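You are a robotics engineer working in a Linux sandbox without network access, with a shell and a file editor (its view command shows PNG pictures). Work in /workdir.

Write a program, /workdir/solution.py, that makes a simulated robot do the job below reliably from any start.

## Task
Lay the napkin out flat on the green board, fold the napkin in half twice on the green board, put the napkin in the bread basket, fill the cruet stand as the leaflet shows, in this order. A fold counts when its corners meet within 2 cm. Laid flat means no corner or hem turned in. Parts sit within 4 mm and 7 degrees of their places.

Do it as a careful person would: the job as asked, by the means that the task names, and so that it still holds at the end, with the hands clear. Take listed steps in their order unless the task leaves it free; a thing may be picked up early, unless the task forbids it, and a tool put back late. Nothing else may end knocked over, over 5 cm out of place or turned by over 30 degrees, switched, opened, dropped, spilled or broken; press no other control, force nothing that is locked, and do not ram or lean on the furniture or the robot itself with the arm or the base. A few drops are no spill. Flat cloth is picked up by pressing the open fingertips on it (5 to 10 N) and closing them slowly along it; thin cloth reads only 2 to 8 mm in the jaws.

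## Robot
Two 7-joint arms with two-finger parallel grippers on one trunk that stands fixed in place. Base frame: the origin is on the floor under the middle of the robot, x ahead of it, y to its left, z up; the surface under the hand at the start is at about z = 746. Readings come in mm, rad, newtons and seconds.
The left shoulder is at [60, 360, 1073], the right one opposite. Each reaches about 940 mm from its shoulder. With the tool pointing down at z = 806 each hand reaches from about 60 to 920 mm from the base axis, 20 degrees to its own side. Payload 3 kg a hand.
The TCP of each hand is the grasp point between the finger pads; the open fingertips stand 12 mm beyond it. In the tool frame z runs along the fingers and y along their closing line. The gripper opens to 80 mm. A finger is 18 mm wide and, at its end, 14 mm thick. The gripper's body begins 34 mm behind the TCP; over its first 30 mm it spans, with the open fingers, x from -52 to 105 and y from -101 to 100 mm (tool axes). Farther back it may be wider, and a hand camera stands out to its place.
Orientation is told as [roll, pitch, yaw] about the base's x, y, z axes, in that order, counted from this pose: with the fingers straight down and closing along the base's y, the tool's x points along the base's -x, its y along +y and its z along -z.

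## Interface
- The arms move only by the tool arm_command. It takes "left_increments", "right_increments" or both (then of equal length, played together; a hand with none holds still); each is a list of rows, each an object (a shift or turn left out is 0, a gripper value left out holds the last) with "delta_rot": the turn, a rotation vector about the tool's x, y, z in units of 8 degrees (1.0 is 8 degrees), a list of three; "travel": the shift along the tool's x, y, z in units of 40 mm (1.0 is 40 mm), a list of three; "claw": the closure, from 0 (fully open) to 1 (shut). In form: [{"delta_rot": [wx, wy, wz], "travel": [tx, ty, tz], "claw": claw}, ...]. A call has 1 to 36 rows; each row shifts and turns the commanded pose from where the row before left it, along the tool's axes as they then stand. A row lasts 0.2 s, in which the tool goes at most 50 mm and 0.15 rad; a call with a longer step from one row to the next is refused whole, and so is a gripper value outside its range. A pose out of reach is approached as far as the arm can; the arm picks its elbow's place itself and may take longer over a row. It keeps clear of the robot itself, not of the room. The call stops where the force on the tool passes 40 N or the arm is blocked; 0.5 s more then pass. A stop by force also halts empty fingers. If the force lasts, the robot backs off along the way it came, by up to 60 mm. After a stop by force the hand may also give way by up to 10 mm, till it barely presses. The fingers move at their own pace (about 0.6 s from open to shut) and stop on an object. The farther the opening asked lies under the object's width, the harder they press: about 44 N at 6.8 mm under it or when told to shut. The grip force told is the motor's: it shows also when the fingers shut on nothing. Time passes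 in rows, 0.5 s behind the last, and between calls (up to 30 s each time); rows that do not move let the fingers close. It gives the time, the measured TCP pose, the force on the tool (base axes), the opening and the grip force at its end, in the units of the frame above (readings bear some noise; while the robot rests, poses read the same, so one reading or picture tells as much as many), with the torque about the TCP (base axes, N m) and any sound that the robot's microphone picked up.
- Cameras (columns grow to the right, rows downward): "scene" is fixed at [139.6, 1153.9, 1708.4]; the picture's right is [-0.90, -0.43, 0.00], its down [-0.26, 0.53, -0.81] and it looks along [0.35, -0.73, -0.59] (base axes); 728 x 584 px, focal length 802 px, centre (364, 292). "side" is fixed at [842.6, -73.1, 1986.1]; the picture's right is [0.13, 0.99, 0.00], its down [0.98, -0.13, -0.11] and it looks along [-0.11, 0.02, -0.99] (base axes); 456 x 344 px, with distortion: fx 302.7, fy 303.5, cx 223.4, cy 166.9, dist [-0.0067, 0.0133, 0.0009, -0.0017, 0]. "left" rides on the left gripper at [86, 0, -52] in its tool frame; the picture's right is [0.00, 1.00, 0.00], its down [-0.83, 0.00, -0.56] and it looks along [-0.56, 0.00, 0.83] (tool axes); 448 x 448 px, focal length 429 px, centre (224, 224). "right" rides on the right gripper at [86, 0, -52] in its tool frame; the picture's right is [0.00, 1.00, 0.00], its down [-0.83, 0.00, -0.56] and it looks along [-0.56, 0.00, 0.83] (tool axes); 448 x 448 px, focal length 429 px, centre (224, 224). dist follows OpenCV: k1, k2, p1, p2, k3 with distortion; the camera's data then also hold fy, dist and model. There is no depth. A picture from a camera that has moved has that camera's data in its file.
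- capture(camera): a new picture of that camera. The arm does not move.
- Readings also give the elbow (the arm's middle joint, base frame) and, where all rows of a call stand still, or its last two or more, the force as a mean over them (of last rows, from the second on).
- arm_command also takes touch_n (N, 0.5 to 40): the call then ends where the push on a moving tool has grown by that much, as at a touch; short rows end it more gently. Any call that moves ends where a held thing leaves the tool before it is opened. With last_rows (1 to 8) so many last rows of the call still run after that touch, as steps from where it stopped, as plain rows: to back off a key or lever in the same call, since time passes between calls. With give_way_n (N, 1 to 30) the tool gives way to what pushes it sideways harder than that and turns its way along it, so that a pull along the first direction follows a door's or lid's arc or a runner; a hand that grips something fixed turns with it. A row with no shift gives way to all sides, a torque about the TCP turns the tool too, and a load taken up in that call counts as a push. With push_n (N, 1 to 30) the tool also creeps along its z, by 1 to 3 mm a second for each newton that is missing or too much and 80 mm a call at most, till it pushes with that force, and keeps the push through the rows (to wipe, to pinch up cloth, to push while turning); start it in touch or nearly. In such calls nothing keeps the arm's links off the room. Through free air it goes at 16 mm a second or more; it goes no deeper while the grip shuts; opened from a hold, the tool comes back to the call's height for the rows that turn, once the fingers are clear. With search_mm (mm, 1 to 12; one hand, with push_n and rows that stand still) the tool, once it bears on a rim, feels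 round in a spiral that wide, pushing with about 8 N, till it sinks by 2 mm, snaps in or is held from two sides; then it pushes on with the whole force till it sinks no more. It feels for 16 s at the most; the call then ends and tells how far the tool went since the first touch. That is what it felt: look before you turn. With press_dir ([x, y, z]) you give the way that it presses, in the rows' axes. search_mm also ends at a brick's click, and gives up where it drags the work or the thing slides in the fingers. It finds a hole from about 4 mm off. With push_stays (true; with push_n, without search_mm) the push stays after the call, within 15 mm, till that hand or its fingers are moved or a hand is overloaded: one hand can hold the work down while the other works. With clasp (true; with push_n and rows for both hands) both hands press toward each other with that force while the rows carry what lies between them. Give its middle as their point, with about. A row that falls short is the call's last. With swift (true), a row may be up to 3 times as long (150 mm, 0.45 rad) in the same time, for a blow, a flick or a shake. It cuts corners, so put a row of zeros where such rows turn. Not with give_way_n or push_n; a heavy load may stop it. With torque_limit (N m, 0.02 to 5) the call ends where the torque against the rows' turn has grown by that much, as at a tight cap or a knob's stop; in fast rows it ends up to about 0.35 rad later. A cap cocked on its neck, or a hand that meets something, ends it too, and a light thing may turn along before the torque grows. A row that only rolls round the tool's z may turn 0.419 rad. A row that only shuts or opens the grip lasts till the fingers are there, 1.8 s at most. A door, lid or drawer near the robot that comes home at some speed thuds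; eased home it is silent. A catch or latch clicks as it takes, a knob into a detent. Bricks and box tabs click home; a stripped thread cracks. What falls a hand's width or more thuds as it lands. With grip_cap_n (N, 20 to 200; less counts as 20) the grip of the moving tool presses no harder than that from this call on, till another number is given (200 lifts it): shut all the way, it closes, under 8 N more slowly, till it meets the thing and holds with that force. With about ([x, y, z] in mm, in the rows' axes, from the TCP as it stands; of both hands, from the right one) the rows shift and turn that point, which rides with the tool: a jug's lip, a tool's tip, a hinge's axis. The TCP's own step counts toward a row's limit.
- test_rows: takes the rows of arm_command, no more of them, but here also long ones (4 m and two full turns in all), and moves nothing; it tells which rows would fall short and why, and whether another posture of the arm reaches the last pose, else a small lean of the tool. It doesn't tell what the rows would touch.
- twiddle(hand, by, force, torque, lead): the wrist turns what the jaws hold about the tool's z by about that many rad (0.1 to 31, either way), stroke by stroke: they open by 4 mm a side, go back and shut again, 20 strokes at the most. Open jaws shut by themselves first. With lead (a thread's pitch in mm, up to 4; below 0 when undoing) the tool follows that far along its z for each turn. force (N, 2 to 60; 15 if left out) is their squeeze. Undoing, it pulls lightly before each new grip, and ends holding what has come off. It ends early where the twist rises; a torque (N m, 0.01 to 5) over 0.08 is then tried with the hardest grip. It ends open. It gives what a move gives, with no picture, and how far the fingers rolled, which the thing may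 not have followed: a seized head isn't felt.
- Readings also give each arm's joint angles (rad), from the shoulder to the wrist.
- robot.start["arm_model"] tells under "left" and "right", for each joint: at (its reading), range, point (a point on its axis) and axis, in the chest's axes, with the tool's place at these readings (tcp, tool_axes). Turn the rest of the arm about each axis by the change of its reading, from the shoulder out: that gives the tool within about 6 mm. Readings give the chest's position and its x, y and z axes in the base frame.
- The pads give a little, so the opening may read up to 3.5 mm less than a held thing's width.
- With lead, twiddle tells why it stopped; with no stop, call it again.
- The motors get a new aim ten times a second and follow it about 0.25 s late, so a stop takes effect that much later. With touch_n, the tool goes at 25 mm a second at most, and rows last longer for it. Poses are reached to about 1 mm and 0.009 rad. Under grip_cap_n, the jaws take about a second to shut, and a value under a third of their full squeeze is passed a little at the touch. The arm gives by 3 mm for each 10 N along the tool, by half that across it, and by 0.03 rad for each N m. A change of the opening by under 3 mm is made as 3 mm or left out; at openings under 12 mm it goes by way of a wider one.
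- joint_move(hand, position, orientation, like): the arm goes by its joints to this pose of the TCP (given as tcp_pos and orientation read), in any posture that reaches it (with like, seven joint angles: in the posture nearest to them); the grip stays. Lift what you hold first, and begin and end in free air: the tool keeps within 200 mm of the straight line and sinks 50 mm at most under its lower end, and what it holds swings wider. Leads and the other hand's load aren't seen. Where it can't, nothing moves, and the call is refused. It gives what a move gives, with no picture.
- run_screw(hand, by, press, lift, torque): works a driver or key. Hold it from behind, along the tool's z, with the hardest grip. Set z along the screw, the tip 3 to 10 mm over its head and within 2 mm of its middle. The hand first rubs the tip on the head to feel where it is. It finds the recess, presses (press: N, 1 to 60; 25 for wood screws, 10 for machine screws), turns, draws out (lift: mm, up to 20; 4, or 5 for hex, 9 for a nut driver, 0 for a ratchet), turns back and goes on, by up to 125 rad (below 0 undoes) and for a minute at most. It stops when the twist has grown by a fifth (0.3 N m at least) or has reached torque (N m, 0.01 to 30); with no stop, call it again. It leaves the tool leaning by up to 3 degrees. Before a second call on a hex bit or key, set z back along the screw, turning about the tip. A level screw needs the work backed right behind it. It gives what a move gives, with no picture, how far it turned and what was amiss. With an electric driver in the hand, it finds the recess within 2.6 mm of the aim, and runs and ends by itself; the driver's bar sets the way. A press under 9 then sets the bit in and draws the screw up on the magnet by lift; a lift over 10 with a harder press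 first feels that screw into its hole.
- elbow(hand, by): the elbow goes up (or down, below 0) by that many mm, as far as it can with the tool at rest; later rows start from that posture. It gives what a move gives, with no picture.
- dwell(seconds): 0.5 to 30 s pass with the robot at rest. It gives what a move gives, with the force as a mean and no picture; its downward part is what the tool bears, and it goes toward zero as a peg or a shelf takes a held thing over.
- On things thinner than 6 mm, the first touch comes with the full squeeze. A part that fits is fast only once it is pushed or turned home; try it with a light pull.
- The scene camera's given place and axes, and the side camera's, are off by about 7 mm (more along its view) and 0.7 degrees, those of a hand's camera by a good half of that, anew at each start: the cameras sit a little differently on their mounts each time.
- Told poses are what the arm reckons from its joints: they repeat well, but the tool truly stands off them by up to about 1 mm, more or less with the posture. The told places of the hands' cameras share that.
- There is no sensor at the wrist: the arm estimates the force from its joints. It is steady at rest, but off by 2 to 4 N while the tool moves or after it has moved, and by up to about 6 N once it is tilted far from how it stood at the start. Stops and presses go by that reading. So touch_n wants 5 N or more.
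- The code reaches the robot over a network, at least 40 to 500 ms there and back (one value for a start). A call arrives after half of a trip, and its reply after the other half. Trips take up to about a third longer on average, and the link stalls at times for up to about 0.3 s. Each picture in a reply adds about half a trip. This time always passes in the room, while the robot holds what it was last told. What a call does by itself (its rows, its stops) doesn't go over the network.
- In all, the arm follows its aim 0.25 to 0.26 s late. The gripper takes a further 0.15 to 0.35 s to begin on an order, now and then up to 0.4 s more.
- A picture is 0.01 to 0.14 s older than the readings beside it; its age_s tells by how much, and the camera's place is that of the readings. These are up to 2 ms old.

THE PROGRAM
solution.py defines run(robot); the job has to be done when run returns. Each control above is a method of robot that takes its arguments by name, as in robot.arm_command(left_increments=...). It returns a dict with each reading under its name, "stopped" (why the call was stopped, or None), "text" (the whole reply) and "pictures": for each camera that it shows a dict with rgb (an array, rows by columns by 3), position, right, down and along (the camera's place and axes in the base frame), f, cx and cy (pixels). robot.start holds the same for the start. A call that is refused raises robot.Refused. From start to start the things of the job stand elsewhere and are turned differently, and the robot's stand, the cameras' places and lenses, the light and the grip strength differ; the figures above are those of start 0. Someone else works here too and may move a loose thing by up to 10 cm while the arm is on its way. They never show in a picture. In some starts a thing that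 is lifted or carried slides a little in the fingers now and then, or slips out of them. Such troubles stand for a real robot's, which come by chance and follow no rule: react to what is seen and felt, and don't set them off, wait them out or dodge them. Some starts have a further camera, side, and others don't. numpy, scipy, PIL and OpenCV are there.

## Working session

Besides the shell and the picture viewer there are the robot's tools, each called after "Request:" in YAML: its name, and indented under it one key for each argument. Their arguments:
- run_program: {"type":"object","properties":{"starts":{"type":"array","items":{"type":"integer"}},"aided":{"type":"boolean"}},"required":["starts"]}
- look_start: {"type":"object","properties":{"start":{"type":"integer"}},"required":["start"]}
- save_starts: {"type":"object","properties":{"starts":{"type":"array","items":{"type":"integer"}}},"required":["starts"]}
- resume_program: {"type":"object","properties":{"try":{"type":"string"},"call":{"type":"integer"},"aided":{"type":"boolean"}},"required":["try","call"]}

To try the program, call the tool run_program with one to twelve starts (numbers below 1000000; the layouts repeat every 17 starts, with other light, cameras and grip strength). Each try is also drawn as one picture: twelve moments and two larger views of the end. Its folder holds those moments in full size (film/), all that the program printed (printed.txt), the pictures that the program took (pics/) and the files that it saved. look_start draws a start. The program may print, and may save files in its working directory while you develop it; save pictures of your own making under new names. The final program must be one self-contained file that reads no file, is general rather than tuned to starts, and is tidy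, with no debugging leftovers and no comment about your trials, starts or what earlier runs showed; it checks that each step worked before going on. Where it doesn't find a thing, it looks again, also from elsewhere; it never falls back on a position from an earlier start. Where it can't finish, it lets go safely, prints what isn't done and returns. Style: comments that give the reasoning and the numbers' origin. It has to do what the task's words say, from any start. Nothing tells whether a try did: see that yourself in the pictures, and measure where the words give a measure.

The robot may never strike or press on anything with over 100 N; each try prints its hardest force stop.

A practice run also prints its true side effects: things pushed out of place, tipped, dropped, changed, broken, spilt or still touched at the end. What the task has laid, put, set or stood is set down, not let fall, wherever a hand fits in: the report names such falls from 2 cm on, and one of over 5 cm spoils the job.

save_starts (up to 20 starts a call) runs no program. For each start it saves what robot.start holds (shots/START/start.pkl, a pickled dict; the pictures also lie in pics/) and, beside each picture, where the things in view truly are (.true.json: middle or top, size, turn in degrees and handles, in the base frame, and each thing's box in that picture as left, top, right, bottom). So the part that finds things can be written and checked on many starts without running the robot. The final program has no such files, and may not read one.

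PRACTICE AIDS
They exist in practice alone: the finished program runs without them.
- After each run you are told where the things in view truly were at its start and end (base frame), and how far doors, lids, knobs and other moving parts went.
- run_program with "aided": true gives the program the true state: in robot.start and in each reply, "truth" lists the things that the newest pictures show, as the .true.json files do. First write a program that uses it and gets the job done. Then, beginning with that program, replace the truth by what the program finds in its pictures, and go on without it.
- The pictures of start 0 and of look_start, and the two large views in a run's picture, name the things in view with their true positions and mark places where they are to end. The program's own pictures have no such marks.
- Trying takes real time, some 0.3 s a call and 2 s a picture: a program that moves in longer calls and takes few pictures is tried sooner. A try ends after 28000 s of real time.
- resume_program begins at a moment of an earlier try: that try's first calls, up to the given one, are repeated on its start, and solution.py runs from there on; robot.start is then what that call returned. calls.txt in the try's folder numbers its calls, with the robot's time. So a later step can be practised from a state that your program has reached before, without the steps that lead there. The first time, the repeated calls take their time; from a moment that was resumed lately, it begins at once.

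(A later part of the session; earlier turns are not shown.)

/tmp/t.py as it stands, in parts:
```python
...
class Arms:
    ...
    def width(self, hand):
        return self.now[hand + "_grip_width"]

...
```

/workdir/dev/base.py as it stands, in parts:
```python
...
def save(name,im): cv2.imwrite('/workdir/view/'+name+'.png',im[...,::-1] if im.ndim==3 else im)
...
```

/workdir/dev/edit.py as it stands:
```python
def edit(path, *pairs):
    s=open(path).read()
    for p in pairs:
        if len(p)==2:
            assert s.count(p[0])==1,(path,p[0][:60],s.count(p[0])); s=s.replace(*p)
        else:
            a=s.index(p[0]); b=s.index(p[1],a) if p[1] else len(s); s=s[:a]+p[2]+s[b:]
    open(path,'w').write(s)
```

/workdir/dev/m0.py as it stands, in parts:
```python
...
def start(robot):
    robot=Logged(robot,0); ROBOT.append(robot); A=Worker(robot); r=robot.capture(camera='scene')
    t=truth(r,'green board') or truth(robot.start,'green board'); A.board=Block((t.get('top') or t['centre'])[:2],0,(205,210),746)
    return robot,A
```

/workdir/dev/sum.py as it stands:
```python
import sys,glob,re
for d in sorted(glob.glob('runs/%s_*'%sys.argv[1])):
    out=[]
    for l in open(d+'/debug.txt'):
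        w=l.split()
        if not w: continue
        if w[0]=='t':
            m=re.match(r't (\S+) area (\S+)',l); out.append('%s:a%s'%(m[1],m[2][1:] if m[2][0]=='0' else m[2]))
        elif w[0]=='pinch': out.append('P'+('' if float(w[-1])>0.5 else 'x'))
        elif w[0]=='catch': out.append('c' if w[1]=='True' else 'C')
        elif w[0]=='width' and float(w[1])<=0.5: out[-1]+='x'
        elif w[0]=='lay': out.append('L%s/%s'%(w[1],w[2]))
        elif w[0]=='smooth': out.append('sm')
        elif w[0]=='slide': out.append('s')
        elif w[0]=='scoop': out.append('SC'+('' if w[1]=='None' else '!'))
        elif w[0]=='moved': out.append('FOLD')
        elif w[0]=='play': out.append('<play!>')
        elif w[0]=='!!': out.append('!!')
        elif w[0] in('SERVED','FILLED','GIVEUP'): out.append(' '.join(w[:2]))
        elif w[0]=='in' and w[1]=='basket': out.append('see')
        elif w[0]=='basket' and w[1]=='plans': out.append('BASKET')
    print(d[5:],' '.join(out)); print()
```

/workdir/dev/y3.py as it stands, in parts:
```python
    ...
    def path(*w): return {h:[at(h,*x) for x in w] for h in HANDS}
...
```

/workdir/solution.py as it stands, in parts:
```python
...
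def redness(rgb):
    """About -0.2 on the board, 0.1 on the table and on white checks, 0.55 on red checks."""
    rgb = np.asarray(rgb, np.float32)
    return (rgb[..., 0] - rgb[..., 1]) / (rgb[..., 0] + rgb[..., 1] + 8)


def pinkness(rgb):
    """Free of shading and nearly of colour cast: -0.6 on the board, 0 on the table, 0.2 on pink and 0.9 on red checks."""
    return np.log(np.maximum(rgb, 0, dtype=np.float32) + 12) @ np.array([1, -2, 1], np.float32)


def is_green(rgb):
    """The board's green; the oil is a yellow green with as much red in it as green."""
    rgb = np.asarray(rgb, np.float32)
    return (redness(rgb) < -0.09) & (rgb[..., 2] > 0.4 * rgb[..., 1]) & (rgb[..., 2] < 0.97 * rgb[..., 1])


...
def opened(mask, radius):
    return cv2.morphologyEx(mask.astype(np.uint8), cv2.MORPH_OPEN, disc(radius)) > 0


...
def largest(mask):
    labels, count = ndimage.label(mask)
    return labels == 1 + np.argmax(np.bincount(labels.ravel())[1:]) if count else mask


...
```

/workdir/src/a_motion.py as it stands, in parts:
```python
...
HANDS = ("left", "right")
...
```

```bash
cd /workdir; python dev/sum.py 108 2>&1; ls runs/108_start125/pics; cat src/e_survey.py
```

```text
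108_start114 116:a.32 P c L245/-1 228:a.61 s 256:a.62 s SC L262/1 328:a.99 s SC FOLD s s SC FOLD s see s see SC see s see s see SC see s see s see SC BASKET see SERVED 750 FILLED 1266

108_start115 116:a.35 P c L259/-1 216:a.35 P c c c c C L309/-1 555:a.64 s 580:a.63 s SC 625:a.62 s 647:a.62 s SC 691:a.62 s 714:a.63 s SC 758:a.62 P c C L260/-1 932:a.43 Px <play!> 954:a.44 P c L256/-1 GIVEUP Late() GIVEUP Late()

108_start116 113:a.32 P c L291/-1 216:a.50 s 244:a.54 s SC L265/1 317:a.98 sm 335:a.99 s SC FOLD s SC FOLD 486:a.26 P c Cx Cx C L302/-1 722:a.70 s 749:a.75 s SC L258/1 !! <play!> 818:a.98 sm 838:a.98 sm 856:a.98 s SC L263/-1 917:a1.00 s 938:a1.01 s SC FOLD s s GIVEUP Late() FILLED 1397

108_start117 106:a.32 Px <play!> 128:a.32 P cx cx c L262/-1 303:a.56 s SC L222/-1 360:a.98 s SC L272/1 430:a1.01 s SC FOLD s SC FOLD s see SC BASKET see SERVED 633 FILLED 898

108_start118 101:a.26 P c L296/-1 186:a.51 Px <play!> 213:a.52 P c Cx C L288/-1 383:a.73 s SC L261/1 466:a1.00 s SC FOLD s SC FOLD s see SC BASKET see SERVED 654 FILLED 906

108_start119 105:a.27 P c C L236/-1 252:a.75 s SC L236/-1 311:a1.00 s SC FOLD s SC FOLD s see s see SC BASKET see SERVED 534 FILLED 803

108_start120 115:a.36 P c L275/-1 220:a.70 s SC L259/1 290:a.99 s SC FOLD s s SC FOLD s see SC BASKET see SERVED 562 FILLED 846

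108_start121 103:a.37 P c L252/-1 197:a.40 P c !! <play!> <play!> 280:a.29 P c c c c C 546:a.24 P c L256/-1 637:a.45 P c L277/-1 729:a.56 s SC L253/1 787:a.95 s SC L259/-1 852:a.98 sm 869:a.99 s SC FOLD 933:a.49 P c C L255/-1 GIVEUP Late() !! !! !! GIVEUP Late()

108_start122 102:a.21 P c C L275/-1 234:a.81 s 258:a.83 s 283:a.83 s 310:a.88 s SC L257/1 389:a1.00 s SC FOLD s s SC FOLD s see SC BASKET see SERVED 604 !! !! FILLED 1009

108_start123 104:a.29 P c L290/-1 195:a.55 s 220:a.57 s SC L192/-1 272:a.73 s 307:a.69 s SC L203/-1 369:a.80 s 403:a.85 P c L265/-1 488:a.48 s s 506:a.48 s 530:a.49 s SC L216/-1 582:a.86 s 608:a.87 s SC L263/1 667:a.99 sm 690:a1.00 s SC s s s SC s 851:a.97 s 887:a.98 s 915:a.98 s SC !! <play!> 959:a.67 s SC L278/-1 1013:a.71 s SC L260/1 GIVEUP Late() FILLED 1352

108_start124 102:a.35 P c L262/-1 189:a.69 s SC L261/1 249:a1.00 s SC FOLD s SC FOLD s see s see SC BASKET see SERVED 462 FILLED 709

Traceback (most recent call last):
  File "/workdir/dev/sum.py", line 4, in <module>
    for l in open(d+'/debug.txt'):
             ~~~~^^^^^^^^^^^^^^^^
FileNotFoundError: [Errno 2] No such file or directory: 'runs/108_start125/debug.txt'
000_left.json
000_left.png
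000_right.json
000_right.png
000_scene.json
000_scene.png
000_side.json
000_side.png
005_right.json
005_right.png
007_right.json
007_right.png
011_right.json
011_right.png
013_right.json
013_right.png


# ----------------------------------------------------------------------------- board, table and cameras

BOARD_HALF = np.array([205.0, 210.0])       # the board measures 410 by 420 mm
BASKET_Z = TABLE_Z + 5                      # the floor of the bread basket


def enclosing_block(xy, top):
    """The smallest rectangle round some points, with its first axis the one nearer to the base's x."""
    centre, _, angle = cv2.minAreaRect(np.asarray(xy, np.float32))
    block = Block(centre, wrap(angle, 90), (0, 0), top)
    block.half = np.abs(block.local(xy)).max(0)
    return block


def find_basket(view):
    """The bread basket, 245 mm square and 40 mm high, is much browner than the table. None if it is not in full view."""
    plan = Plan(view, view.locate(view.centre, TABLE_Z), 300, TABLE_Z + 38)
    smooth = cv2.blur(plan.rgb, (3, 3))
    logs = np.log(np.maximum(smooth, 0) + 12)
    brown = logs[..., 0] - logs[..., 2]
    table = np.percentile(brown[plan.seen & ~is_green(smooth)], 35)
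    mask = (brown > table + 0.25) & (pinkness(smooth) < 0.1) & plan.seen
    mask = largest(opened(ndimage.binary_fill_holes(closed(opened(mask, 2), 3)), 8))
    if mask.sum() < 200 ** 2:
        return None
    box = enclosing_block(plan.xy[mask], TABLE_Z + 42)
    return Basket(box.centre, box.yaw, box.half, box.top) if np.abs(box.half - 122).max() < 12 else None


def board_in(views, around, half):
    """The rectangle round the largest green patch that the views show together, or None."""
    plans = [Plan(view, around, half, BOARD_Z) for view in views]
    green = np.any([is_green(cv2.blur(plan.rgb, (5, 5))) & plan.seen for plan in plans], 0)
    green = largest(opened(closed(green, 3), 28))
    return enclosing_block(plans[0].xy[green], BOARD_Z) if green.sum() > 150 ** 2 else None


def board_edges(view, board):
    """Pixels where the green ends, searched across the four sides of the expected board."""
    offsets = np.arange(-16, 16.1, 0.5)
    found = []
    for axis, sign in itertools.product((0, 1), (1, -1)):
        local = np.zeros((60, len(offsets), 2))
        local[..., 1 - axis] = np.linspace(-0.94, 0.94, 60)[:, None] * board.half[1 - axis]
        local[..., axis] = sign * (board.half[axis] + offsets)
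        points = on_level(board.world(local), BOARD_Z)
        colours = view.colours(points)
        for line, colour, shown in zip(points, colours, view.shows(points).all(1)):
            green = ndimage.uniform_filter1d(colour[:, 1] - colour[:, 0], 3)
            inside, beyond = np.median(green[:10]), np.median(green[-10:])
            if shown and is_green(colour[:10].mean(0)) and -0.02 < redness(colour[-10:].mean(0)) < 0.2:
                last = np.nonzero(green > (inside + beyond) / 2)[0][-1]
                if last < len(green) - 1:
                    part = (green[last] - (inside + beyond) / 2) / (green[last] - green[last + 1])
                    found.append((*view.project(line[last] + part * (line[last + 1] - line[last])), axis, sign))
    return np.reshape(found, (-1, 4))


def calibrate(views, board):
    """Fit the board and both cameras' mounts to the board's edges, seen by each hand from several sides."""
    def unpack(x):
        return {"left": x[:6], "right": x[6:12]}, Block(x[12:14], x[14], x[15:17], BOARD_Z)

    def beyond(x):
        mounts, block = unpack(x)
        parts = []
        for (hand, view), points in zip(views, edges):
            view.correct(mounts[hand])
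            axis, sign = points[:, 2].astype(int), points[:, 3]
            # The outline is the board's rounded top edge, or its foot where the camera sees that side.
            parts.append(np.minimum(*[sign * block.local(view.locate(points[:, :2], z))[np.arange(len(axis)), axis]
                                      for z in (BOARD_Z - 1, TABLE_Z + 1)]) - block.half[axis])
        return np.concatenate(parts)

    def misfit(x):
        # The mounts are off by some 3 mm (more along the view) and 0.3 degrees. The 50 or so points of an edge
        # share the arm's error of about 0.7 mm, so together they count as one measurement. The board's size
        # tells how far away the cameras are, unless it is plainly another board.
        size = x[15:17] - BOARD_HALF
        return np.r_[x[:12] / np.tile([3, 3, 7, 0.3, 0.3, 0.3], 2), weights * beyond(x) / 0.7 / math.sqrt(50),
                     size / 0.5 * (np.abs(board.half - BOARD_HALF).max() < 8)]

    x = np.r_[np.zeros(12), board.centre, board.yaw, board.half]
    for spread in (10, 3, 2):
        edges = [board_edges(view, unpack(x)[1]) for _, view in views]
        weights = 1 / (1 + (beyond(x) / spread) ** 2)
        x = optimize.least_squares(misfit, x, x_scale="jac").x
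    errors = np.abs(beyond(x))
    if len(errors) < 400 or np.median(errors) > 1.5:
        raise GiveUp("the board's edges do not fit a rectangle")
    return unpack(x)


class Worker(Planner):
    """The arms with their cameras, and what they have found out about the table."""

    def __init__(self, robot):
        super().__init__(robot)
        self.mounts = {hand: np.zeros(6) for hand in HANDS}
        self.board = self.basket = None
        self.table_edge = -BOARD_HALF[0] - 40      # along the board's first axis

    def surface(self, xy):
        if self.basket and self.basket.covers(xy):
            return BASKET_Z
        return BOARD_Z if self.board.covers(xy) else TABLE_Z

    def picture(self, hand):
        """The hand camera's view, without what the other arm covers."""
        view = View(self.robot.capture(camera=hand)["pictures"][hand], self.mounts[hand], self.width(hand))
        other = other_hand(hand)
        body, wrist = hand_points(self.at(other), BODY), wrist_centres(other, self.at(other))
        ball = box_points((-60, 60), (-60, 60), (-60, 60), 120)
        for solid in (body[BODY[:, 2] > -125], np.vstack([body[BODY[:, 2] <= -125], wrist + ball]),
                      np.vstack([wrist + ball, self.now[other + "_elbow"] + ball])):
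            view.hide(solid)
        return view

    def look(self, hand, target, distance, yaw, slant=0.0):
        """A picture of a point, from as near to the wished side as the arm gets. Empty hands only."""
        wishes = sorted(itertools.product((0, 20, -20, 45, -45, 90, -90), (0, 8, 16, 24, -8, -16), (1, 0.9, 1.15)),
                        key=lambda w: abs(w[0]) / 3 + abs(w[1]) + 100 * abs(w[2] - 1))
        poses = np.array([camera_pose(target, distance * far, yaw + turn, slant + more) for turn, more, far in wishes])
        poses = poses[reach_left(hand, poses) > 15]
        for p in poses[self.clearance(poses, 80) > 20][:4]:
            if not self.go({hand: p}, 80) or self.clearance(self.at(hand), 80) > 20 > norm(self.at(hand)[:3] - p[:3]) / 3:
                return self.picture(hand)
        raise GiveUp(f"the {hand} hand finds no place to look from")

    def find_board(self):
        """Roughly from the first pictures, then from above, searching the table if need be."""
        self.obstacles = [Block((700, 0), 0, (450, 900), 900)]
        views = [View(picture, opening=80 if name in HANDS else None) for name, picture in self.robot.start["pictures"].items()]
        guess = board_in(views, (600, 0), 550)
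        self.go({"left": REST["left"]})
        for spot in ([guess.centre] if guess else []) + [(600, 0), (600, 300), (600, -300)]:
            for _ in range(3):
                guess = board_in([self.look("right", on_level(spot, BOARD_Z) - [15, 0, 0], 520, 180)], spot, 400)
                if guess is None:
                    break
                if norm(guess.centre - spot) < 25:
                    return guess
                spot = guess.centre
        raise GiveUp("no green board is to be seen")

    def survey(self):
        self.board = self.find_board()
        self.keep_to_board()
        views = []
        for hand, side in (("right", 1), ("left", -1)):
            for local, distance, yaw, slant in (((-15, 0), 500, 180, 0), ((0, 0), 480, 100, 15), ((0, 0), 520, 15, 25),
                                                ((-165, -165), 240, 45, 15), ((-165, -165), 240, 150, 0)):
                with contextlib.suppress(GiveUp):
                    views.append((hand, self.look(hand, on_level(self.board.world(local), BOARD_Z), distance, yaw * side, slant)))
            self.go({hand: REST[hand]})
        self.mounts, self.board = calibrate(views, self.board)
        self.keep_to_board()

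    def keep_to_board(self):
        """Until they are found, bottles (140 mm) may stand anywhere left of the board, and low things right of it."""
        board = self.board
        self.obstacles = [Block(board.world((0, board.half[1] + 400)), board.yaw, (600, 400), TABLE_Z + 145), Leaflet(board),
                          self.basket or Block(board.world((0, -board.half[1] - 400)), board.yaw, (600, 400), TABLE_Z + 70)]

    def locate_basket(self):
        spots = [self.basket.centre] if self.basket else []
        for spot in [*spots, *self.board.world([(250, -360), (150, -360), (250, -260), (250, -450), (0, -360), (100, 0)])]:
            with contextlib.suppress(GiveUp):
                if basket := find_basket(self.look("right", on_level(spot, TABLE_Z + 20), 500, 170)):
                    debug("basket", basket.centre, basket.yaw, basket.half)
                    self.basket = basket
                    return self.keep_to_board()
        raise GiveUp("the bread basket is not to be seen")

    def feel_table_edge(self):
        """Touch the table's front with the shut fingers; the outer one stands 14 mm before the TCP."""
        def spot(u, z):
            return pose(self.board.world((u, -60)), z, self.board.yaw + 90)
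        for start in (self.table_edge - 34, self.table_edge - 70):
            if self.go({"right": spot(start, TABLE_Z + 50)}, 0) or self.move({"right": spot(start, TABLE_Z + 2)}, 5, touch_n=8):
                self.move({"right": spot(start, TABLE_Z + 50)}, 15)
                continue
            touched = self.move({"right": spot(-self.board.half[0] - 20, TABLE_Z + 2)}, 3, touch_n=6)
            edge = self.board.local(self.at("right"))[0] + 14
            debug("edge", edge, self.force("right"), touched)
            self.move({"right": [spot(edge - 24, TABLE_Z + 2), spot(edge - 24, TABLE_Z + 60)]}, 15)
            if touched:
                self.table_edge = edge
                return
        raise GiveUp("the table's front edge is not to be felt")
```

```bash
cd /workdir && cat src/b_camera.py; python - <<'E'
from PIL import Image
fs=['000_scene','000_side','000_right','005_right','007_right','011_right']
ims=[Image.open('runs/108_start125/pics/%s.png'%f).convert('RGB').resize((448,400)) for f in fs]
W=Image.new('RGB',(448*3,800))
for i,m in enumerate(ims): W.paste(m,(448*(i%3),400*(i//3)))
W.save('view/a.png')
E
```

```text
# ----------------------------------------------------------------------------- cameras

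CAMERA_AT = np.array([86.0, 0.0, -52.0])    # on the hand, in tool axes
CAMERA_TILT = 34.3                          # degrees between its view and the fingers


def camera_pose(target, distance, yaw, slant=0.0):
    """The pose that sees a point from that far, from straight above or slanted forward by some degrees."""
    p = pose((0, 0), 0, yaw, heading(yaw) * (slant - CAMERA_TILT))
    along = np.r_[heading(yaw) * math.sin(math.radians(slant)), -math.cos(math.radians(slant))]
    p[:3] = np.asarray(target, float) - along * distance - axes(p) @ CAMERA_AT
    return p


def on_level(xy, z):
    xy = np.asarray(xy, float)
    return np.concatenate([xy, np.broadcast_to(z, xy.shape[:-1])[..., None]], -1)


def sample(image, pixels):
    """Bilinear values of an image at an array of (column, row) places."""
    where = [pixels[..., 1], pixels[..., 0]]
    if image.ndim == 2:
        return ndimage.map_coordinates(image.astype(np.float32), where, order=1, mode="nearest")
    return np.stack([sample(image[..., k], pixels) for k in range(image.shape[2])], -1)


def redness(rgb):
    """About -0.2 on the board, 0.1 on the table and on white checks, 0.55 on red checks."""
    rgb = np.asarray(rgb, np.float32)
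    return (rgb[..., 0] - rgb[..., 1]) / (rgb[..., 0] + rgb[..., 1] + 8)


def pinkness(rgb):
    """Free of shading and nearly of colour cast: -0.6 on the board, 0 on the table, 0.2 on pink and 0.9 on red checks."""
    return np.log(np.maximum(rgb, 0, dtype=np.float32) + 12) @ np.array([1, -2, 1], np.float32)


def is_green(rgb):
    """The board's green; the oil is a yellow green with as much red in it as green."""
    rgb = np.asarray(rgb, np.float32)
    return (redness(rgb) < -0.09) & (rgb[..., 2] > 0.4 * rgb[..., 1]) & (rgb[..., 2] < 0.97 * rgb[..., 1])


def disc(radius):
    size = 2 * round(radius) + 1
    return cv2.getStructuringElement(cv2.MORPH_ELLIPSE, (size, size))


def opened(mask, radius):
    return cv2.morphologyEx(mask.astype(np.uint8), cv2.MORPH_OPEN, disc(radius)) > 0


def closed(mask, radius):
    return cv2.morphologyEx(mask.astype(np.uint8), cv2.MORPH_CLOSE, disc(radius)) > 0


def grown(mask, radius):
    return cv2.dilate(mask.astype(np.uint8), disc(radius)) > 0


def largest(mask):
    labels, count = ndimage.label(mask)
    return labels == 1 + np.argmax(np.bincount(labels.ravel())[1:]) if count else mask


class View:
    """A picture with its pinhole camera. `seen` leaves out what the hand's own fingers cover."""

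    def __init__(self, picture, mount=np.zeros(6), opening=None):
        self.rgb = np.asarray(picture["rgb"])
        self.focal = picture["f"]
        self.centre = np.array([picture["cx"], picture["cy"]]) - 0.5
        self.told_position = np.array(picture["position"], float)
        self.told_frame = np.column_stack([picture[k] for k in ("right", "down", "along")])
        self.correct(mount)
        self.seen = np.ones(self.rgb.shape[:2], bool)
        if opening is not None:
            # The fingertips are about 100 mm from the lens and show below row 335 of 448.
            rows, columns = np.indices(self.seen.shape)
            aside = np.abs(columns - self.centre[0]) / self.focal * 100 - opening / 2
            self.seen = (rows < 0.72 * len(rows)) | (aside < -12) | (aside > 30)

    def correct(self, mount):
        """Apply the mount's error: a shift (mm) and a turn (degrees), both in the camera's own axes."""
        self.position = self.told_position + self.told_frame @ mount[:3]
        self.frame = self.told_frame @ Rotation.from_rotvec(mount[3:], degrees=True).as_matrix()

    def project(self, points):
        local = (np.asarray(points, float) - self.position) @ self.frame
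        return local[..., :2] / np.maximum(local[..., 2:], 1e-3) * self.focal + self.centre

    def rays(self, pixels):
        flat = (np.asarray(pixels, float) - self.centre) / self.focal
        return np.concatenate([flat, np.ones_like(flat[..., :1])], -1) @ self.frame.T

    def locate(self, pixels, z):
        """Where the pixels' rays meet a level."""
        rays = self.rays(pixels)
        return (self.position + rays * ((z - self.position[2]) / np.minimum(rays[..., 2:], -1e-3)))[..., :2]

    def shows(self, points):
        pixels = np.round(self.project(points)).astype(int)
        inner = np.clip(pixels, 1, np.array(self.seen.shape[::-1]) - 2)
        return (inner == pixels).all(-1) & self.seen[inner[..., 1], inner[..., 0]]

    def hide(self, points):
        """Leave out what a solid with these corner points covers."""
        points = np.asarray(points, float)
        depth = (points - self.position) @ self.frame[:, 2] - 30
        ahead, behind = points[depth > 0], points[depth <= 0]
        if not len(ahead):
            return
        # What reaches behind the lens is cut off just before it.
        part = (depth[depth > 0, None] / (depth[depth > 0, None] - depth[depth <= 0]))[..., None]
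        points = np.vstack([ahead, (ahead[:, None] + part * (behind - ahead[:, None])).reshape(-1, 3)])
        cover = np.zeros(self.seen.shape, np.uint8)
        cv2.fillConvexPoly(cover, cv2.convexHull(self.project(points).round().astype(np.int32)), 1)
        self.seen = self.seen & ~grown(cover, 2)

    def colours(self, points):
        return sample(self.rgb, self.project(points))


class Plan:
    """One level of a view, redrawn from straight above: columns along x, rows along y, `scale` pixels a mm."""

    def __init__(self, view, centre, half, z, scale=1.0):
        self.view, self.origin, self.scale = view, np.subtract(centre, half), scale
        rows, columns = np.indices((round(2 * half * scale),) * 2)
        self.xy = self.origin + np.stack([columns, rows], -1) / scale
        points = on_level(self.xy, z)
        self.rgb = cv2.remap(view.rgb, view.project(points).astype(np.float32), None, cv2.INTER_CUBIC,
                             borderMode=cv2.BORDER_REPLICATE).astype(np.float32)
        self.seen = view.shows(points)

    def at(self, image, xy):
        return sample(image, (np.asarray(xy, float) - self.origin) * self.scale)
```

View /workdir/view/a.png

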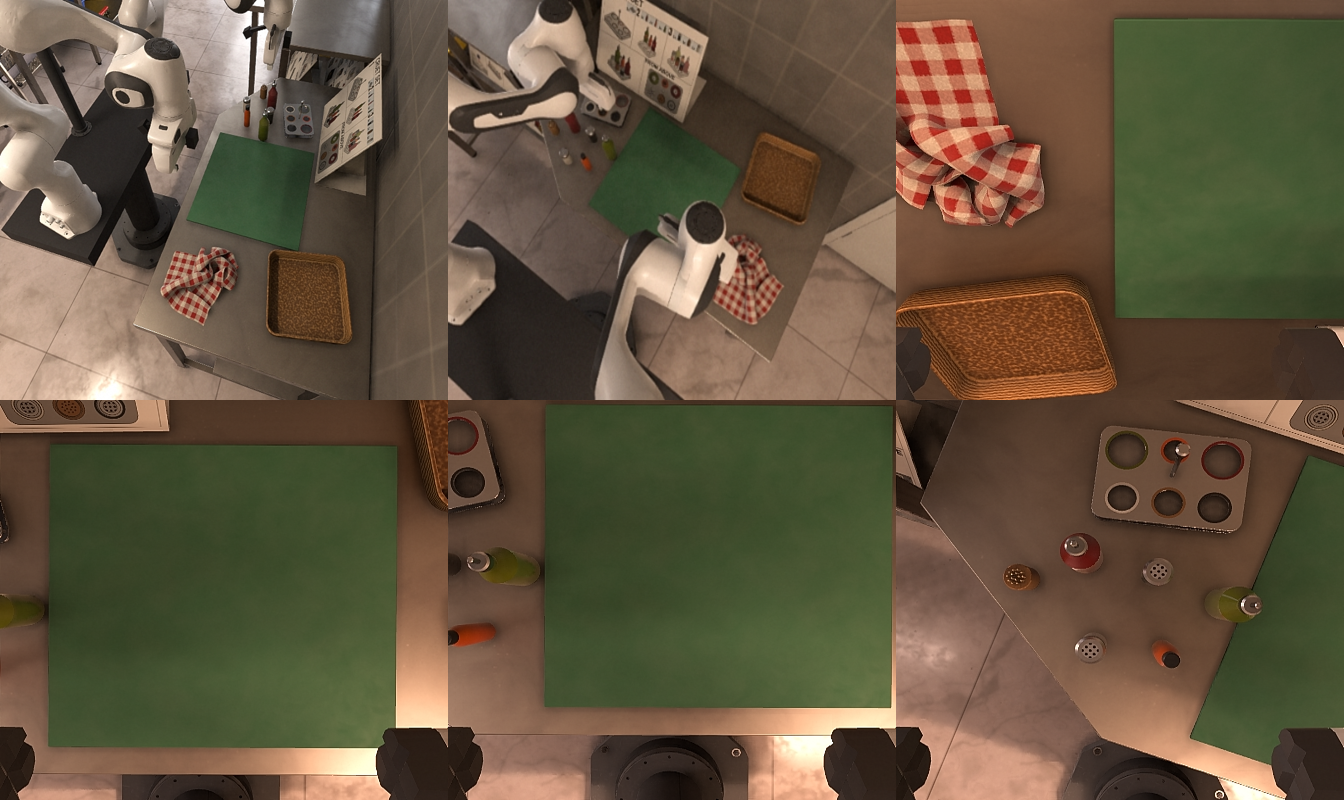

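```bash
cd /workdir && ls shots | tr '\n' ' '; python - <<'E'
import glob,json,numpy as np,sys,cv2
sys.path.insert(0,'/workdir')
import solution as S
from PIL import Image
seen={}
for d in sorted(glob.glob('runs/*_start*')):
    s=int(d.split('start')[1])
    if glob.glob(d+'/pics/000_right.png'): seen[s]=d
print(len(seen),sorted(seen))
for s in (125,124):
  for f in sorted(glob.glob(seen[s]+'/pics/0*.png'))[:7]:
    im=np.array(Image.open(f).convert('RGB')).astype(float); sm=cv2.blur(im,(7,7))
    m=S.largest(S.opened(S.redness(sm)<-0.03,5))
    print(f,m.sum(),np.median(sm[m],0) if m.any() else None,np.percentile(S.redness(sm[m]),[5,50,95]) if m.any() else None, S.is_green(sm[m]).mean())
print(open(seen[125]+'/pics/005_right.json').read())
E
```

```text
0 1 10 11 12 13 14 15 16 2 3 4 5 6 7 8 9 84 [0, 1, 2, 3, 4, 5, 7, 8, 10, 13, 16, 18, 19, 20, 21, 25, 27, 30, 31, 33, 35, 36, 38, 39, 40, 42, 44, 47, 51, 54, 55, 59, 60, 61, 64, 67, 68, 69, 70, 72, 73, 75, 76, 78, 79, 80, 81, 84, 85, 86, 87, 89, 91, 92, 93, 94, 96, 97, 98, 100, 102, 103, 104, 105, 106, 107, 108, 109, 110, 111, 112, 113, 114, 115, 116, 117, 118, 119, 120, 121, 122, 123, 124, 125]
runs/108_start125/pics/000_left.png 43540 [56.36734694 82.26530612 52.18367347] [-0.19527153 -0.17863154 -0.15827171] 0.9805466237942122
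runs/108_start125/pics/000_right.png 75940 [70.6122449  87.40816327 50.97959184] [-0.11543327 -0.09666644 -0.07710958] 0.723492230708454
runs/108_start125/pics/000_scene.png 24582 [55.18367347 77.44897959 52.65306122] [-0.17770859 -0.16225596 -0.09936942] 0.9567162964770971
runs/108_start125/pics/000_side.png 9085 [50.02040816 68.53061224 42.57142857] [-0.16267858 -0.14784904 -0.0738051 ] 0.9292239955971381
runs/108_start125/pics/005_right.png 114977 [63.04081633 77.12244898 44.42857143] [-0.10489919 -0.08721823 -0.06714424] 0.40537672751941695
runs/108_start125/pics/007_right.png 114949 [64.34693878 78.95918367 45.65306122] [-0.10680634 -0.08825957 -0.07002499] 0.4440751985663207
runs/108_start125/pics/011_right.png 29058 [61.89795918 74.04081633 43.30612245] [-0.10214212 -0.08525383 -0.06736748] 0.3268979282813683
runs/108_start124/pics/000_left.png 57604 [57.40816327 82.36734694 52.18367347] [-0.17860608 -0.16465656 -0.14397214] 0.9872231095062843
runs/108_start124/pics/000_right.png 82133 [67.81632653 98.7755102  65.71428571] [-0.19346169 -0.17514987 -0.15627679] 0.9889691110759378
runs/108_start124/pics/000_scene.png 26583 [48.55102041 67.46938776 43.95918367] [-0.17004513 -0.15341087 -0.11129349] 0.964074784636798
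runs/108_start124/pics/000_side.png 11118 [57.44897959 79.16326531 50.95918367] [-0.16625731 -0.15034102 -0.07440108] 0.9312826047850333
runs/108_start124/pics/005_right.png 118457 [59.59183673 85.69387755 57.08163265] [-0.18440567 -0.16727872 -0.14761755] 0.9834792371915547
runs/108_start124/pics/007_right.png 128901 [61.83673469 88.51020408 59.34693878] [-0.18276699 -0.16538249 -0.14497119] 0.9822421858635697
runs/108_start124/pics/009_right.png 136883 [58.73469388 84.59183673 56.42857143] [-0.18479809 -0.16596718 -0.14619672] 0.9846803474500121
{"position": [640.4, -57.4, 1265.3], "right": [0.0012, -1.0, 0.0007], "down": [-1.0, -0.0012, -0.0022], "along": [0.0022, -0.0007, -1.0], "f": 428.9, "cx": 224.0, "cy": 224.0, "age_s": 0.022}
```

```bash
cd /workdir && cat src/i_parts.py; grep -n "rgb\|redness\|pinkness\|is_green" src/*.py | grep -v "^src/b_camera"
```

```text
# ----------------------------------------------------------------------------- seeing the cruet set

class Part:
    """A part of the cruet set. Sizes in mm, heights from its foot, all measured in side views."""

    def __init__(self, name, hole, ring, rims, profile, grip, hues=None):
        self.name = name
        self.hole = np.array(hole, float)   # its place in the stand, as the leaflet and the coloured rings show
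        self.ring = ring                    # inner and outer radius of that ring
        self.rims = rims                    # (height, radius) of the circles that show as edges from above
        self.profile = np.array(profile)    # (height, radius) up its side; the first stretch is the coloured body
        self.grip = grip                    # (height, radius) where the pads hold it
        self.hues = hues                    # degrees; none for the white and the black shaker
        self.height, self.radius = profile[-1][0], profile[0][1]

    def posts(self, xy, foot):
        return [Post(xy, max(low[1], high[1]), foot + high[0]) for low, high in zip(self.profile, self.profile[1:])]

    def hull(self, xy, foot):
        return np.array([np.r_[xy + heading(a) * radius, foot + z] for a in range(0, 360, 30)
                         for z, radius in [*self.profile, self.profile[:2].mean(0)]])


BOTTLE = ([(2, 21), (40, 21), (77, 21), (121, 10.3)],
          [(0, 21), (77, 21), (88, 15), (97, 10), (121, 10.3), (123, 3), (140, 3)], (117, 10.3))
SHAKER = ([(2, 16), (30, 16), (62, 16.5), (66, 10)], [(0, 16), (52, 16), (62, 16.5), (66, 12)], (61, 16.5))
PARTS = [
    Part("chilli oil bottle", (0, 36), (13.6, 17), [(2, 13), (35, 13), (68, 13), (97, 8.2)],
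         [(0, 13), (66, 13), (83, 8), (98, 8.2)], (94, 8.2), (8, 24)),
    Part("oil cruet", (-55.5, 30), (21.6, 24.8), *BOTTLE, (52, 85)),
    Part("vinegar cruet", (55.5, 30), (21.6, 24.8), *BOTTLE, (-14, 7)),
    Part("toothpick holder", (0, -31.5), (16.6, 20), [(2, 16), (25, 16), (49, 16)],
         [(0, 16), (49, 16), (50, 10), (62, 10)], (47, 16), (21, 38)),
    Part("salt shaker", (-53.5, -31.5), (16.6, 20), *SHAKER),
    Part("pepper shaker", (53.5, -31.5), (16.6, 20), *SHAKER),
]
SALT, PEPPER = PARTS[-2:]
PLATE_Z = TABLE_Z + 27      # the stand's upper plate
FLOOR_Z = TABLE_Z + 8       # and its lower one, on which the parts stand


def edge_field(plan):
    """Edges as complex numbers at twice their direction, scaled by the contrast round about."""
    light = np.log(np.maximum(plan.rgb, 0) + 20)
    across, down = (ndimage.gaussian_filter(light, (0.8, 0.8, 0), order=o) for o in ((0, 1, 0), (1, 0, 0)))
    contrast = ndimage.gaussian_filter((across ** 2 + down ** 2).sum(-1), 2.5) + 6e-4
    return ((across + 1j * down) ** 2).sum(-1) / contrast * plan.seen


def circle_response(plan, field, radius, waves=2):
    """How well a circle of that radius round each point runs along edges; with no waves, the field's mean on it."""
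    reach = math.ceil(radius * plan.scale) + 2
    offset = np.arange(-reach, reach + 1) + 1j * np.arange(-reach, reach + 1)[:, None]
    band = np.exp(-(np.abs(offset) - radius * plan.scale) ** 2)
    return signal.fftconvolve(field, band * np.exp(-1j * waves * np.angle(offset)) / band.sum(), "same").real


def coloured_like(part, plan):
    hue, saturation, value = np.moveaxis(cv2.cvtColor(np.clip(cv2.blur(plan.rgb, (3, 3)), 0, 255), cv2.COLOR_RGB2HSV), -1, 0)
    if part.hues:
        return (saturation > 0.45) & (value > 25) & (np.abs(wrap(hue - np.mean(part.hues))) < np.ptp(part.hues) / 2)
    return (saturation < 0.4) | (value < 40)


def side_brightness(part, xy, view):
    """The body's brightness as a share of the cap's: from the lit side about 1 for salt and 0.5 for pepper."""
    side = on_level(np.tile(xy + unit(view.position[:2] - xy) * part.radius, (8, 1)), TABLE_Z + np.linspace(8, 38, 8))
    cap = on_level([xy + heading(a) * 0.8 * part.radius for a in range(0, 360, 30)], TABLE_Z + part.height - 2)
    return float(np.median(view.colours(side).mean(-1)) / np.median(view.colours(cap).mean(-1)))


def part_evidence(part, views, centre, half, scale=1.0, foot=TABLE_Z, sunk=False):
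    """Maps of how well the part's rims and its colour are seen for each place where it might stand."""
    edges = colour = weight = 0.0
    for view in views:
        circles = part.rims[-2:] if sunk else part.rims
        plans = [Plan(view, centre, half, foot + height, scale) for height, _ in circles]
        seen = np.all([plan.seen for plan in plans], 0)
        rims = np.mean([circle_response(plan, edge_field(plan), r) for plan, (_, r) in zip(plans, circles)], 0)
        # The lower body shows past the cap, more of it the more aslant it is seen.
        size = 2 * round(0.7 * part.radius * scale) + 1
        body = np.mean([cv2.blur(coloured_like(part, plan).astype(np.float32), (size, size)) for plan in plans[:2]], 0)
        edges, colour, weight = edges + rims * seen, colour + body * seen, weight + seen
    return plans[0].xy, edges / np.maximum(weight, 1), colour / np.maximum(weight, 1), weight


def peak(xy, score):
    """The place of a map's highest value, between its pixels, and that value."""
    best = np.unravel_index(np.argmax(score), score.shape)
    near = (score > 0.9 * score[best]) & (np.linalg.norm(xy - xy[best], axis=-1) < 3)
    weights = np.where(near, score - 0.9 * score[best], 0) + 1e-12 * near
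    return (np.tensordot(weights, xy, 2) / weights.sum() if near.any() else xy[best]), float(score[best])


def find_stand(views, centre, half, yaws, scale=1.0, least_seen=6.0):
    """Where the stand's rings lie best on edges, and how well (0.7 to 1.8). So many rings' worth must be in sight."""
    edges, seen = ({part.ring: 0.0 for part in PARTS} for _ in range(2))
    for view in views:
        plan = Plan(view, centre, half, PLATE_Z, scale)
        field = edge_field(plan)
        for ring in edges:
            edges[ring] += np.mean([circle_response(plan, field, radius) for radius in ring], 0, np.float32)
            seen[ring] += circle_response(plan, plan.seen, np.mean(ring), 0).astype(np.float32)

    def fit(xy, yaw):
        found, shown = (sum(plan.at(maps[part.ring], xy + rotation(yaw) @ part.hole) for part in PARTS) for maps in (edges, seen))
        return found / np.maximum(shown, least_seen)

    grid = plan.xy[::round(2 * scale), ::round(2 * scale)].reshape(-1, 2)
    grid = grid[np.linalg.norm(grid - centre, axis=-1) < half - 90]
    scores = np.array([fit(grid, yaw) for yaw in yaws])
    turn, spot = np.unravel_index(np.argmax(scores), scores.shape)
    # A single given yaw is kept as it is.
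    free = len(yaws) > 1
    best = optimize.minimize(lambda x: -fit(grid[None, spot] + x[:2], yaws[turn] + free * x[2])[0], np.zeros(3), method="Nelder-Mead",
                             options={"initial_simplex": np.eye(4, 3, -1), "xatol": 0.02})
    return Block(grid[spot] + best.x[:2], yaws[turn] + free * best.x[2], (88, 60), PLATE_Z), -best.fun


def find_parts(wanted, views, centre, half, room_at):
    """Where the wanted parts stand; the two shakers are not told apart. `room_at` gives the free room round points."""
    spots = {}
    for part in sorted(wanted, key=lambda p: p.hues is None):
        xy, edges, colour, weight = part_evidence(part, views, centre, half)
        room = np.min([room_at(on_level(xy, TABLE_Z + 10))] +
                      [np.linalg.norm(xy - spot, axis=-1) - other.radius for other, spot in spots.items()], 0)
        # A part's own rims score 0.5 to 1.1 and chance edges under 0.45; a second view makes it surer.
        spot, score = peak(xy, edges * (0.3 + colour) * np.minimum(weight, 2.5) ** 0.5 *
                           (room > part.radius - 4) * (edges > 0.42) * (colour > 0.2))
        if score > 0.45:
            spots[part] = spot
    return spots


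def find_leaflet(views, board):
    """The leaflet's foot is a long step from the table to bright paper. Unseen, it is taken to touch the board."""
    def step(leaflet):
        lines = on_level(leaflet.foot.world([[(u, v) for u in (-7, -3, 3, 7)] for v in range(-90, 91, 6)]), TABLE_Z)
        rises = [np.log(view.colours(lines[view.shows(lines).all(1)]).mean(-1) + 10) @ [-0.5, -0.5, 0.5, 0.5] for view in views]
        return np.clip(np.concatenate(rises), 0, 0.6).sum() / max(len(np.concatenate(rises)), len(lines))

    best = max((Leaflet(board, gap, turn) for gap in range(-10, 90, 3) for turn in range(-12, 13, 2)), key=step)
    return best if step(best) > 0.2 else Leaflet(board)


def find_lying(part, views, centre, half, step, level=TABLE_Z, room_at=None):
    """Where a part may lie on its side: a block whose first axis runs from foot to cap, and how well it fits (about 1)."""
    plans = [Plan(view, centre, half, level + part.radius) for view in views]
    weight = np.maximum(sum(plan.seen for plan in plans), 1)
    field = ndimage.gaussian_filter(sum(edge_field(plan) for plan in plans) / weight, 0.7)
    colour = 0.0
    for plan in plans:
        light = cv2.blur(plan.rgb.max(-1), (3, 3))
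        light /= np.maximum(cv2.medianBlur(light.clip(0, 255).astype(np.uint8), 121), 1)
        shade = light > 1.15 if part is SALT else light < 0.8 if part is PEPPER else True
        colour = colour + (coloured_like(part, plan) & shade & plan.seen) / weight
    # The template, as complex numbers: both sides, the foot, and on a shaker the two ends of its cap.
    side = (part.profile - [part.height / 2, 0]) @ [1, 1j]
    lines = [side, side.conj()] + [[end, end.conjugate()] for end in side[[0] if part.hues else [0, 1, 3]]]
    lines = [np.array([(a + (b - a) * k, b - a) for a, b in zip(line, line[1:])
                       for k in np.arange(0.5, abs(b - a), step) / abs(b - a)]).T for line in lines]
    body = (np.linspace(side[0].real + 3, side[1].real - 3, 8) + np.linspace(-0.7j, 0.7j, 5)[:, None] * part.radius).ravel()
    likely = (cv2.blur(colour, (part.radius,) * 2) > 0.4) & (np.abs(plans[0].xy - centre).max(-1) < half - 78)
    if room_at:
        likely &= room_at(on_level(plans[0].xy, TABLE_Z + 10)) > 8
    places = np.argwhere(likely & (np.indices(likely.shape).sum(0) % step == 0))

    def under(image, z):
        return image[places[:, :1] + z.imag.round().astype(int), places[:, 1:] + z.real.round().astype(int)]

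    best = None, 0.0
    for yaw in range(0, 360, 2 * step) if len(places) else ():
        turn = np.exp(1j * math.radians(yaw))
        edges = [-(under(field, z * turn) @ np.exp(-2j * np.angle(way * turn))).real / len(z) for z, way in lines]
        # The geometric mean asks for every line: two long edges side by side are not enough.
        score = np.exp(np.log(np.maximum(edges, 0.02)).mean(0)) * under(colour, body * turn).mean(1)
        if score.max() > best[1]:
            best = Block(plans[0].xy[tuple(places[np.argmax(score)])], yaw, (part.height / 2, part.radius),
                         level + 2 * part.radius), score.max()
    return best
src/e_survey.py:20:    smooth = cv2.blur(plan.rgb, (3, 3))
src/e_survey.py:23:    table = np.percentile(brown[plan.seen & ~is_green(smooth)], 35)
src/e_survey.py:24:    mask = (brown > table + 0.25) & (pinkness(smooth) < 0.1) & plan.seen
src/e_survey.py:35:    green = np.any([is_green(cv2.blur(plan.rgb, (5, 5))) & plan.seen for plan in plans], 0)
src/e_survey.py:53:            if shown and is_green(colour[:10].mean(0)) and -0.02 < redness(colour[-10:].mean(0)) < 0.2:
src/f_napkin.py:14:        self.pink = cv2.GaussianBlur(pinkness(plan.rgb), (0, 0), 0.8)
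src/f_shape.py:16:    now, then = (cv2.GaussianBlur(v.rgb.astype(np.float32), (0, 0), 1) for v in (view, empty))
src/f_shape.py:22:    pinker = pinkness(now) - cv2.dilate(pinkness(then), disc(1))
src/i_parts.py:46:    light = np.log(np.maximum(plan.rgb, 0) + 20)
src/i_parts.py:61:    hue, saturation, value = np.moveaxis(cv2.cvtColor(np.clip(cv2.blur(plan.rgb, (3, 3)), 0, 255), cv2.COLOR_RGB2HSV), -1, 0)
src/i_parts.py:155:        light = cv2.blur(plan.rgb.max(-1), (3, 3))
```

```bash
cd /workdir && cat > dev/wb1.py <<'E'
import glob,json,numpy as np,sys,cv2
sys.path.insert(0,'/workdir')
import solution as S
from PIL import Image
seen={}
for d in sorted(glob.glob('runs/*_start*')):
    s=int(d.split('start')[1])
    if glob.glob(d+'/pics/000_right.png') and (s not in seen or len(glob.glob(d+'/pics/*.png'))>20): seen[s]=d
rows=[]
for s,d in sorted(seen.items()):
    out=[s]
    for cam in ('right','left','scene'):
        f=d+'/pics/000_%s.png'%cam
        im=np.array(Image.open(f).convert('RGB')).astype(np.float32); sm=cv2.blur(im,(7,7))
        m=S.largest(S.opened(S.pinkness(sm)<-0.3,5))
        if m.sum()<3000: out+= [np.nan]*4; continue
        c=np.median(sm[m],0); out+=[m.sum()/1000,c[1],np.log(c[0]/c[1]),np.log(c[2]/c[1])]
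    rows.append(out)
R=np.array(rows); np.set_printoptions(precision=2,suppress=True,linewidth=200)
print(np.nanpercentile(R,[0,2,10,50,90,98,100],axis=0))
for r in R[np.argsort(R[:,3])][[0,1,2,3,-6,-5,-4,-3,-2,-1]]: print(r)
print(np.isnan(R).sum(0), len(R))
E
python dev/wb1.py
```

```text
[[  0.    23.01  66.48  -0.54  -0.54   3.64  54.2   -0.5   -0.96   4.32  48.57  -0.53  -0.48]
 [  1.66  30.61  70.95  -0.48  -0.52   8.42  57.33  -0.47  -0.7    6.01  50.34  -0.47  -0.47]
 [ 10.9   37.72  81.9   -0.44  -0.45  20.86  62.51  -0.44  -0.46   9.78  56.95  -0.45  -0.45]
 [ 75.5   65.32  95.71  -0.39  -0.4   43.27  79.37  -0.4   -0.41  28.88  65.45  -0.39  -0.4 ]
 [116.7   87.82 111.6   -0.34  -0.34  71.11  97.12  -0.35  -0.34  43.01  80.54  -0.33  -0.35]
 [123.34 106.9  127.22  -0.26  -0.31  79.42 109.91  -0.18  -0.31  49.77  96.36  -0.3   -0.32]
 [125.   126.18 146.65  -0.21  -0.3   85.42 126.47   0.02  -0.31  55.28  99.35  -0.29  -0.3 ]]
[40.   61.34 99.61 -0.54 -0.32 36.67 77.29 -0.4  -0.42  8.13 59.18 -0.44 -0.37]
[111.    55.65 100.67  -0.5   -0.33  33.32  84.82  -0.43  -0.35  34.9   86.08  -0.41  -0.33]
[121.   108.65  85.73  -0.47  -0.36  52.75  74.82  -0.43  -0.41   5.57  65.18  -0.42  -0.39]
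[80.   86.09 98.88 -0.46 -0.41 37.77 82.63 -0.43 -0.38 30.36 75.16 -0.41 -0.38]
[10.   49.24 99.14 -0.33 -0.43 37.4  55.94 -0.4  -0.42 32.31 70.43 -0.42 -0.38]
[119.    82.42  68.16  -0.33  -0.51    nan    nan    nan    nan  28.14  64.12  -0.37  -0.44]
[ 3.   55.29 98.08 -0.31 -0.43 48.78 76.45 -0.42 -0.39 20.93 62.98 -0.34 -0.38]
[  7.   105.99  76.8   -0.26  -0.47    nan    nan    nan    nan  36.99  67.86  -0.34  -0.44]
[36.   75.9  83.88 -0.25 -0.54 49.66 91.55 -0.41 -0.41 25.74 64.29 -0.4  -0.45]
[125.    77.42  87.24  -0.21  -0.54  46.07  82.57  -0.38  -0.46  24.75  77.33  -0.34  -0.39]
[0 0 0 0 0 7 7 7 7 1 1 1 1] 84
```

```bash
cd /workdir && python - <<'E'
import sys; sys.path.insert(0,'dev')
from edit import edit
edit('src/b_camera.py',
 ('''class View:
    """A picture with its pinhole camera. `seen` leaves out what the hand's own fingers cover."""

    def __init__(self, picture, mount=np.zeros(6), opening=None):
        self.rgb = np.asarray(picture["rgb"])
''','''def white_balance(picture, least):
    """Gains that give the board the colour it has in white light, or None if it fills less than that share of the picture."""
    smooth = cv2.blur(np.asarray(picture["rgb"], np.float32), (7, 7))
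    board = largest(opened((pinkness(smooth) < -0.3) & (smooth[..., 2] > 0.42 * smooth[..., 1]), 5))
    if board.mean() < least:
        return None
    colour = np.median(smooth[board], 0)
    return BOARD_COLOUR * colour[1] / colour


class View:
    """A picture with its pinhole camera. `seen` leaves out what the hand's own fingers cover."""

    def __init__(self, picture, gains=None, mount=np.zeros(6), opening=None):
        self.rgb = np.clip(np.asarray(picture["rgb"]) * (1.0 if gains is None else gains) + 0.5, 0, 255).astype(np.uint8)
'''),
 ('''CAMERA_TILT = 34.3                          # degrees between its view and the fingers
''','''CAMERA_TILT = 34.3                          # degrees between its view and the fingers
BOARD_COLOUR = np.array([0.68, 1.0, 0.67])  # the mean over many lights and cameras, as shares of its green
'''))
edit('src/e_survey.py',
 ('''        self.board = self.basket = None
''','''        self.gains = dict.fromkeys(HANDS)           # each camera keeps its colour cast
        self.board = self.basket = None
'''),
 ('''        view = View(self.robot.capture(camera=hand)["pictures"][hand], self.mounts[hand], self.width(hand))
''','''        picture = self.robot.capture(camera=hand)["pictures"][hand]
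        if self.gains[hand] is None:
            self.gains[hand] = white_balance(picture, 0.12)
        view = View(picture, self.gains[hand], self.mounts[hand], self.width(hand))
'''),
 ('''        views = [View(picture, opening=80 if name in HANDS else None) for name, picture in self.robot.start["pictures"].items()]
''','''        views = [View(picture, white_balance(picture, 0.02), opening=80 if name in HANDS else None)
                 for name, picture in self.robot.start["pictures"].items()]
'''))
E
grep -n "View(" src/*.py dev/known.py dev/w3.py dev/dbg.py; cat dev/known.py | cut -c1-200 | head -30; cat dev/w3.py
```

```text
src/e_survey.py:116:        view = View(picture, self.gains[hand], self.mounts[hand], self.width(hand))
src/e_survey.py:139:        views = [View(picture, white_balance(picture, 0.02), opening=80 if name in HANDS else None)
CAL={102: ([-4.06, 2.89, -0.22, -0.08, 0.23, 0.08, 2.38, 2.62, -8.41, -0.37, 0.13, 0.13], [644.36, 40.28, 0.09], [860.23, -349.65, 1.22], -244.5), 103: ([1.36, -0.85, -5.0, -0.41, 0.22, 0.01, -1.15, -
def known(robot,start=None):
    """Skips the survey: the calibration of an earlier run of the same start, told by the true basket and board."""
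    if 'arm_model' not in robot.start: ARMM.append(pickle.loads(ARM0))
    robot=Logged(robot,0); ROBOT.append(robot); A=Worker(robot)
    if start is None:
        T={t['name']:t for t in reversed(robot.start['truth'])}; g=lambda n:np.array(T[n].get('top') or T[n].get('centre') or T[n].get('middle'))[:2]
        start=min(CAL,key=lambda s:norm(g('green board')-CAL[s][1][:2])+norm(g('bread basket')-CAL[s][2][:2]))
    m,c,b,e=CAL[start]; A.mounts={'left':np.array(m[:6]),'right':np.array(m[6:])}
    A.board=Block(c[:2],c[2],(205,210),746); A.table_edge=e; A.basket=Basket(b[:2],b[2],(123,123),782); A.keep_to_board()
    return robot,A
LIMIT=500
class Late(Exception): pass
def run(robot):
    robot,A=known(robot); C=Folder(A); old=C.see; scan=C.scan
    def see():
        N=old()
        if A.now['time']>LIMIT+60*(N.area<0.55*SIDE**2 and N.dents()[1]<12): raise Late()
        return N
    def scan2(h):
        if A.now['time']>LIMIT: raise Late()
        return scan(h)
    C.see=see; C.scan=scan2
    try: C.fold_and_serve(); debug('SERVED',A.now['time'])
    except (GiveUp,Late) as e: debug('GIVEUP',repr(e))
```

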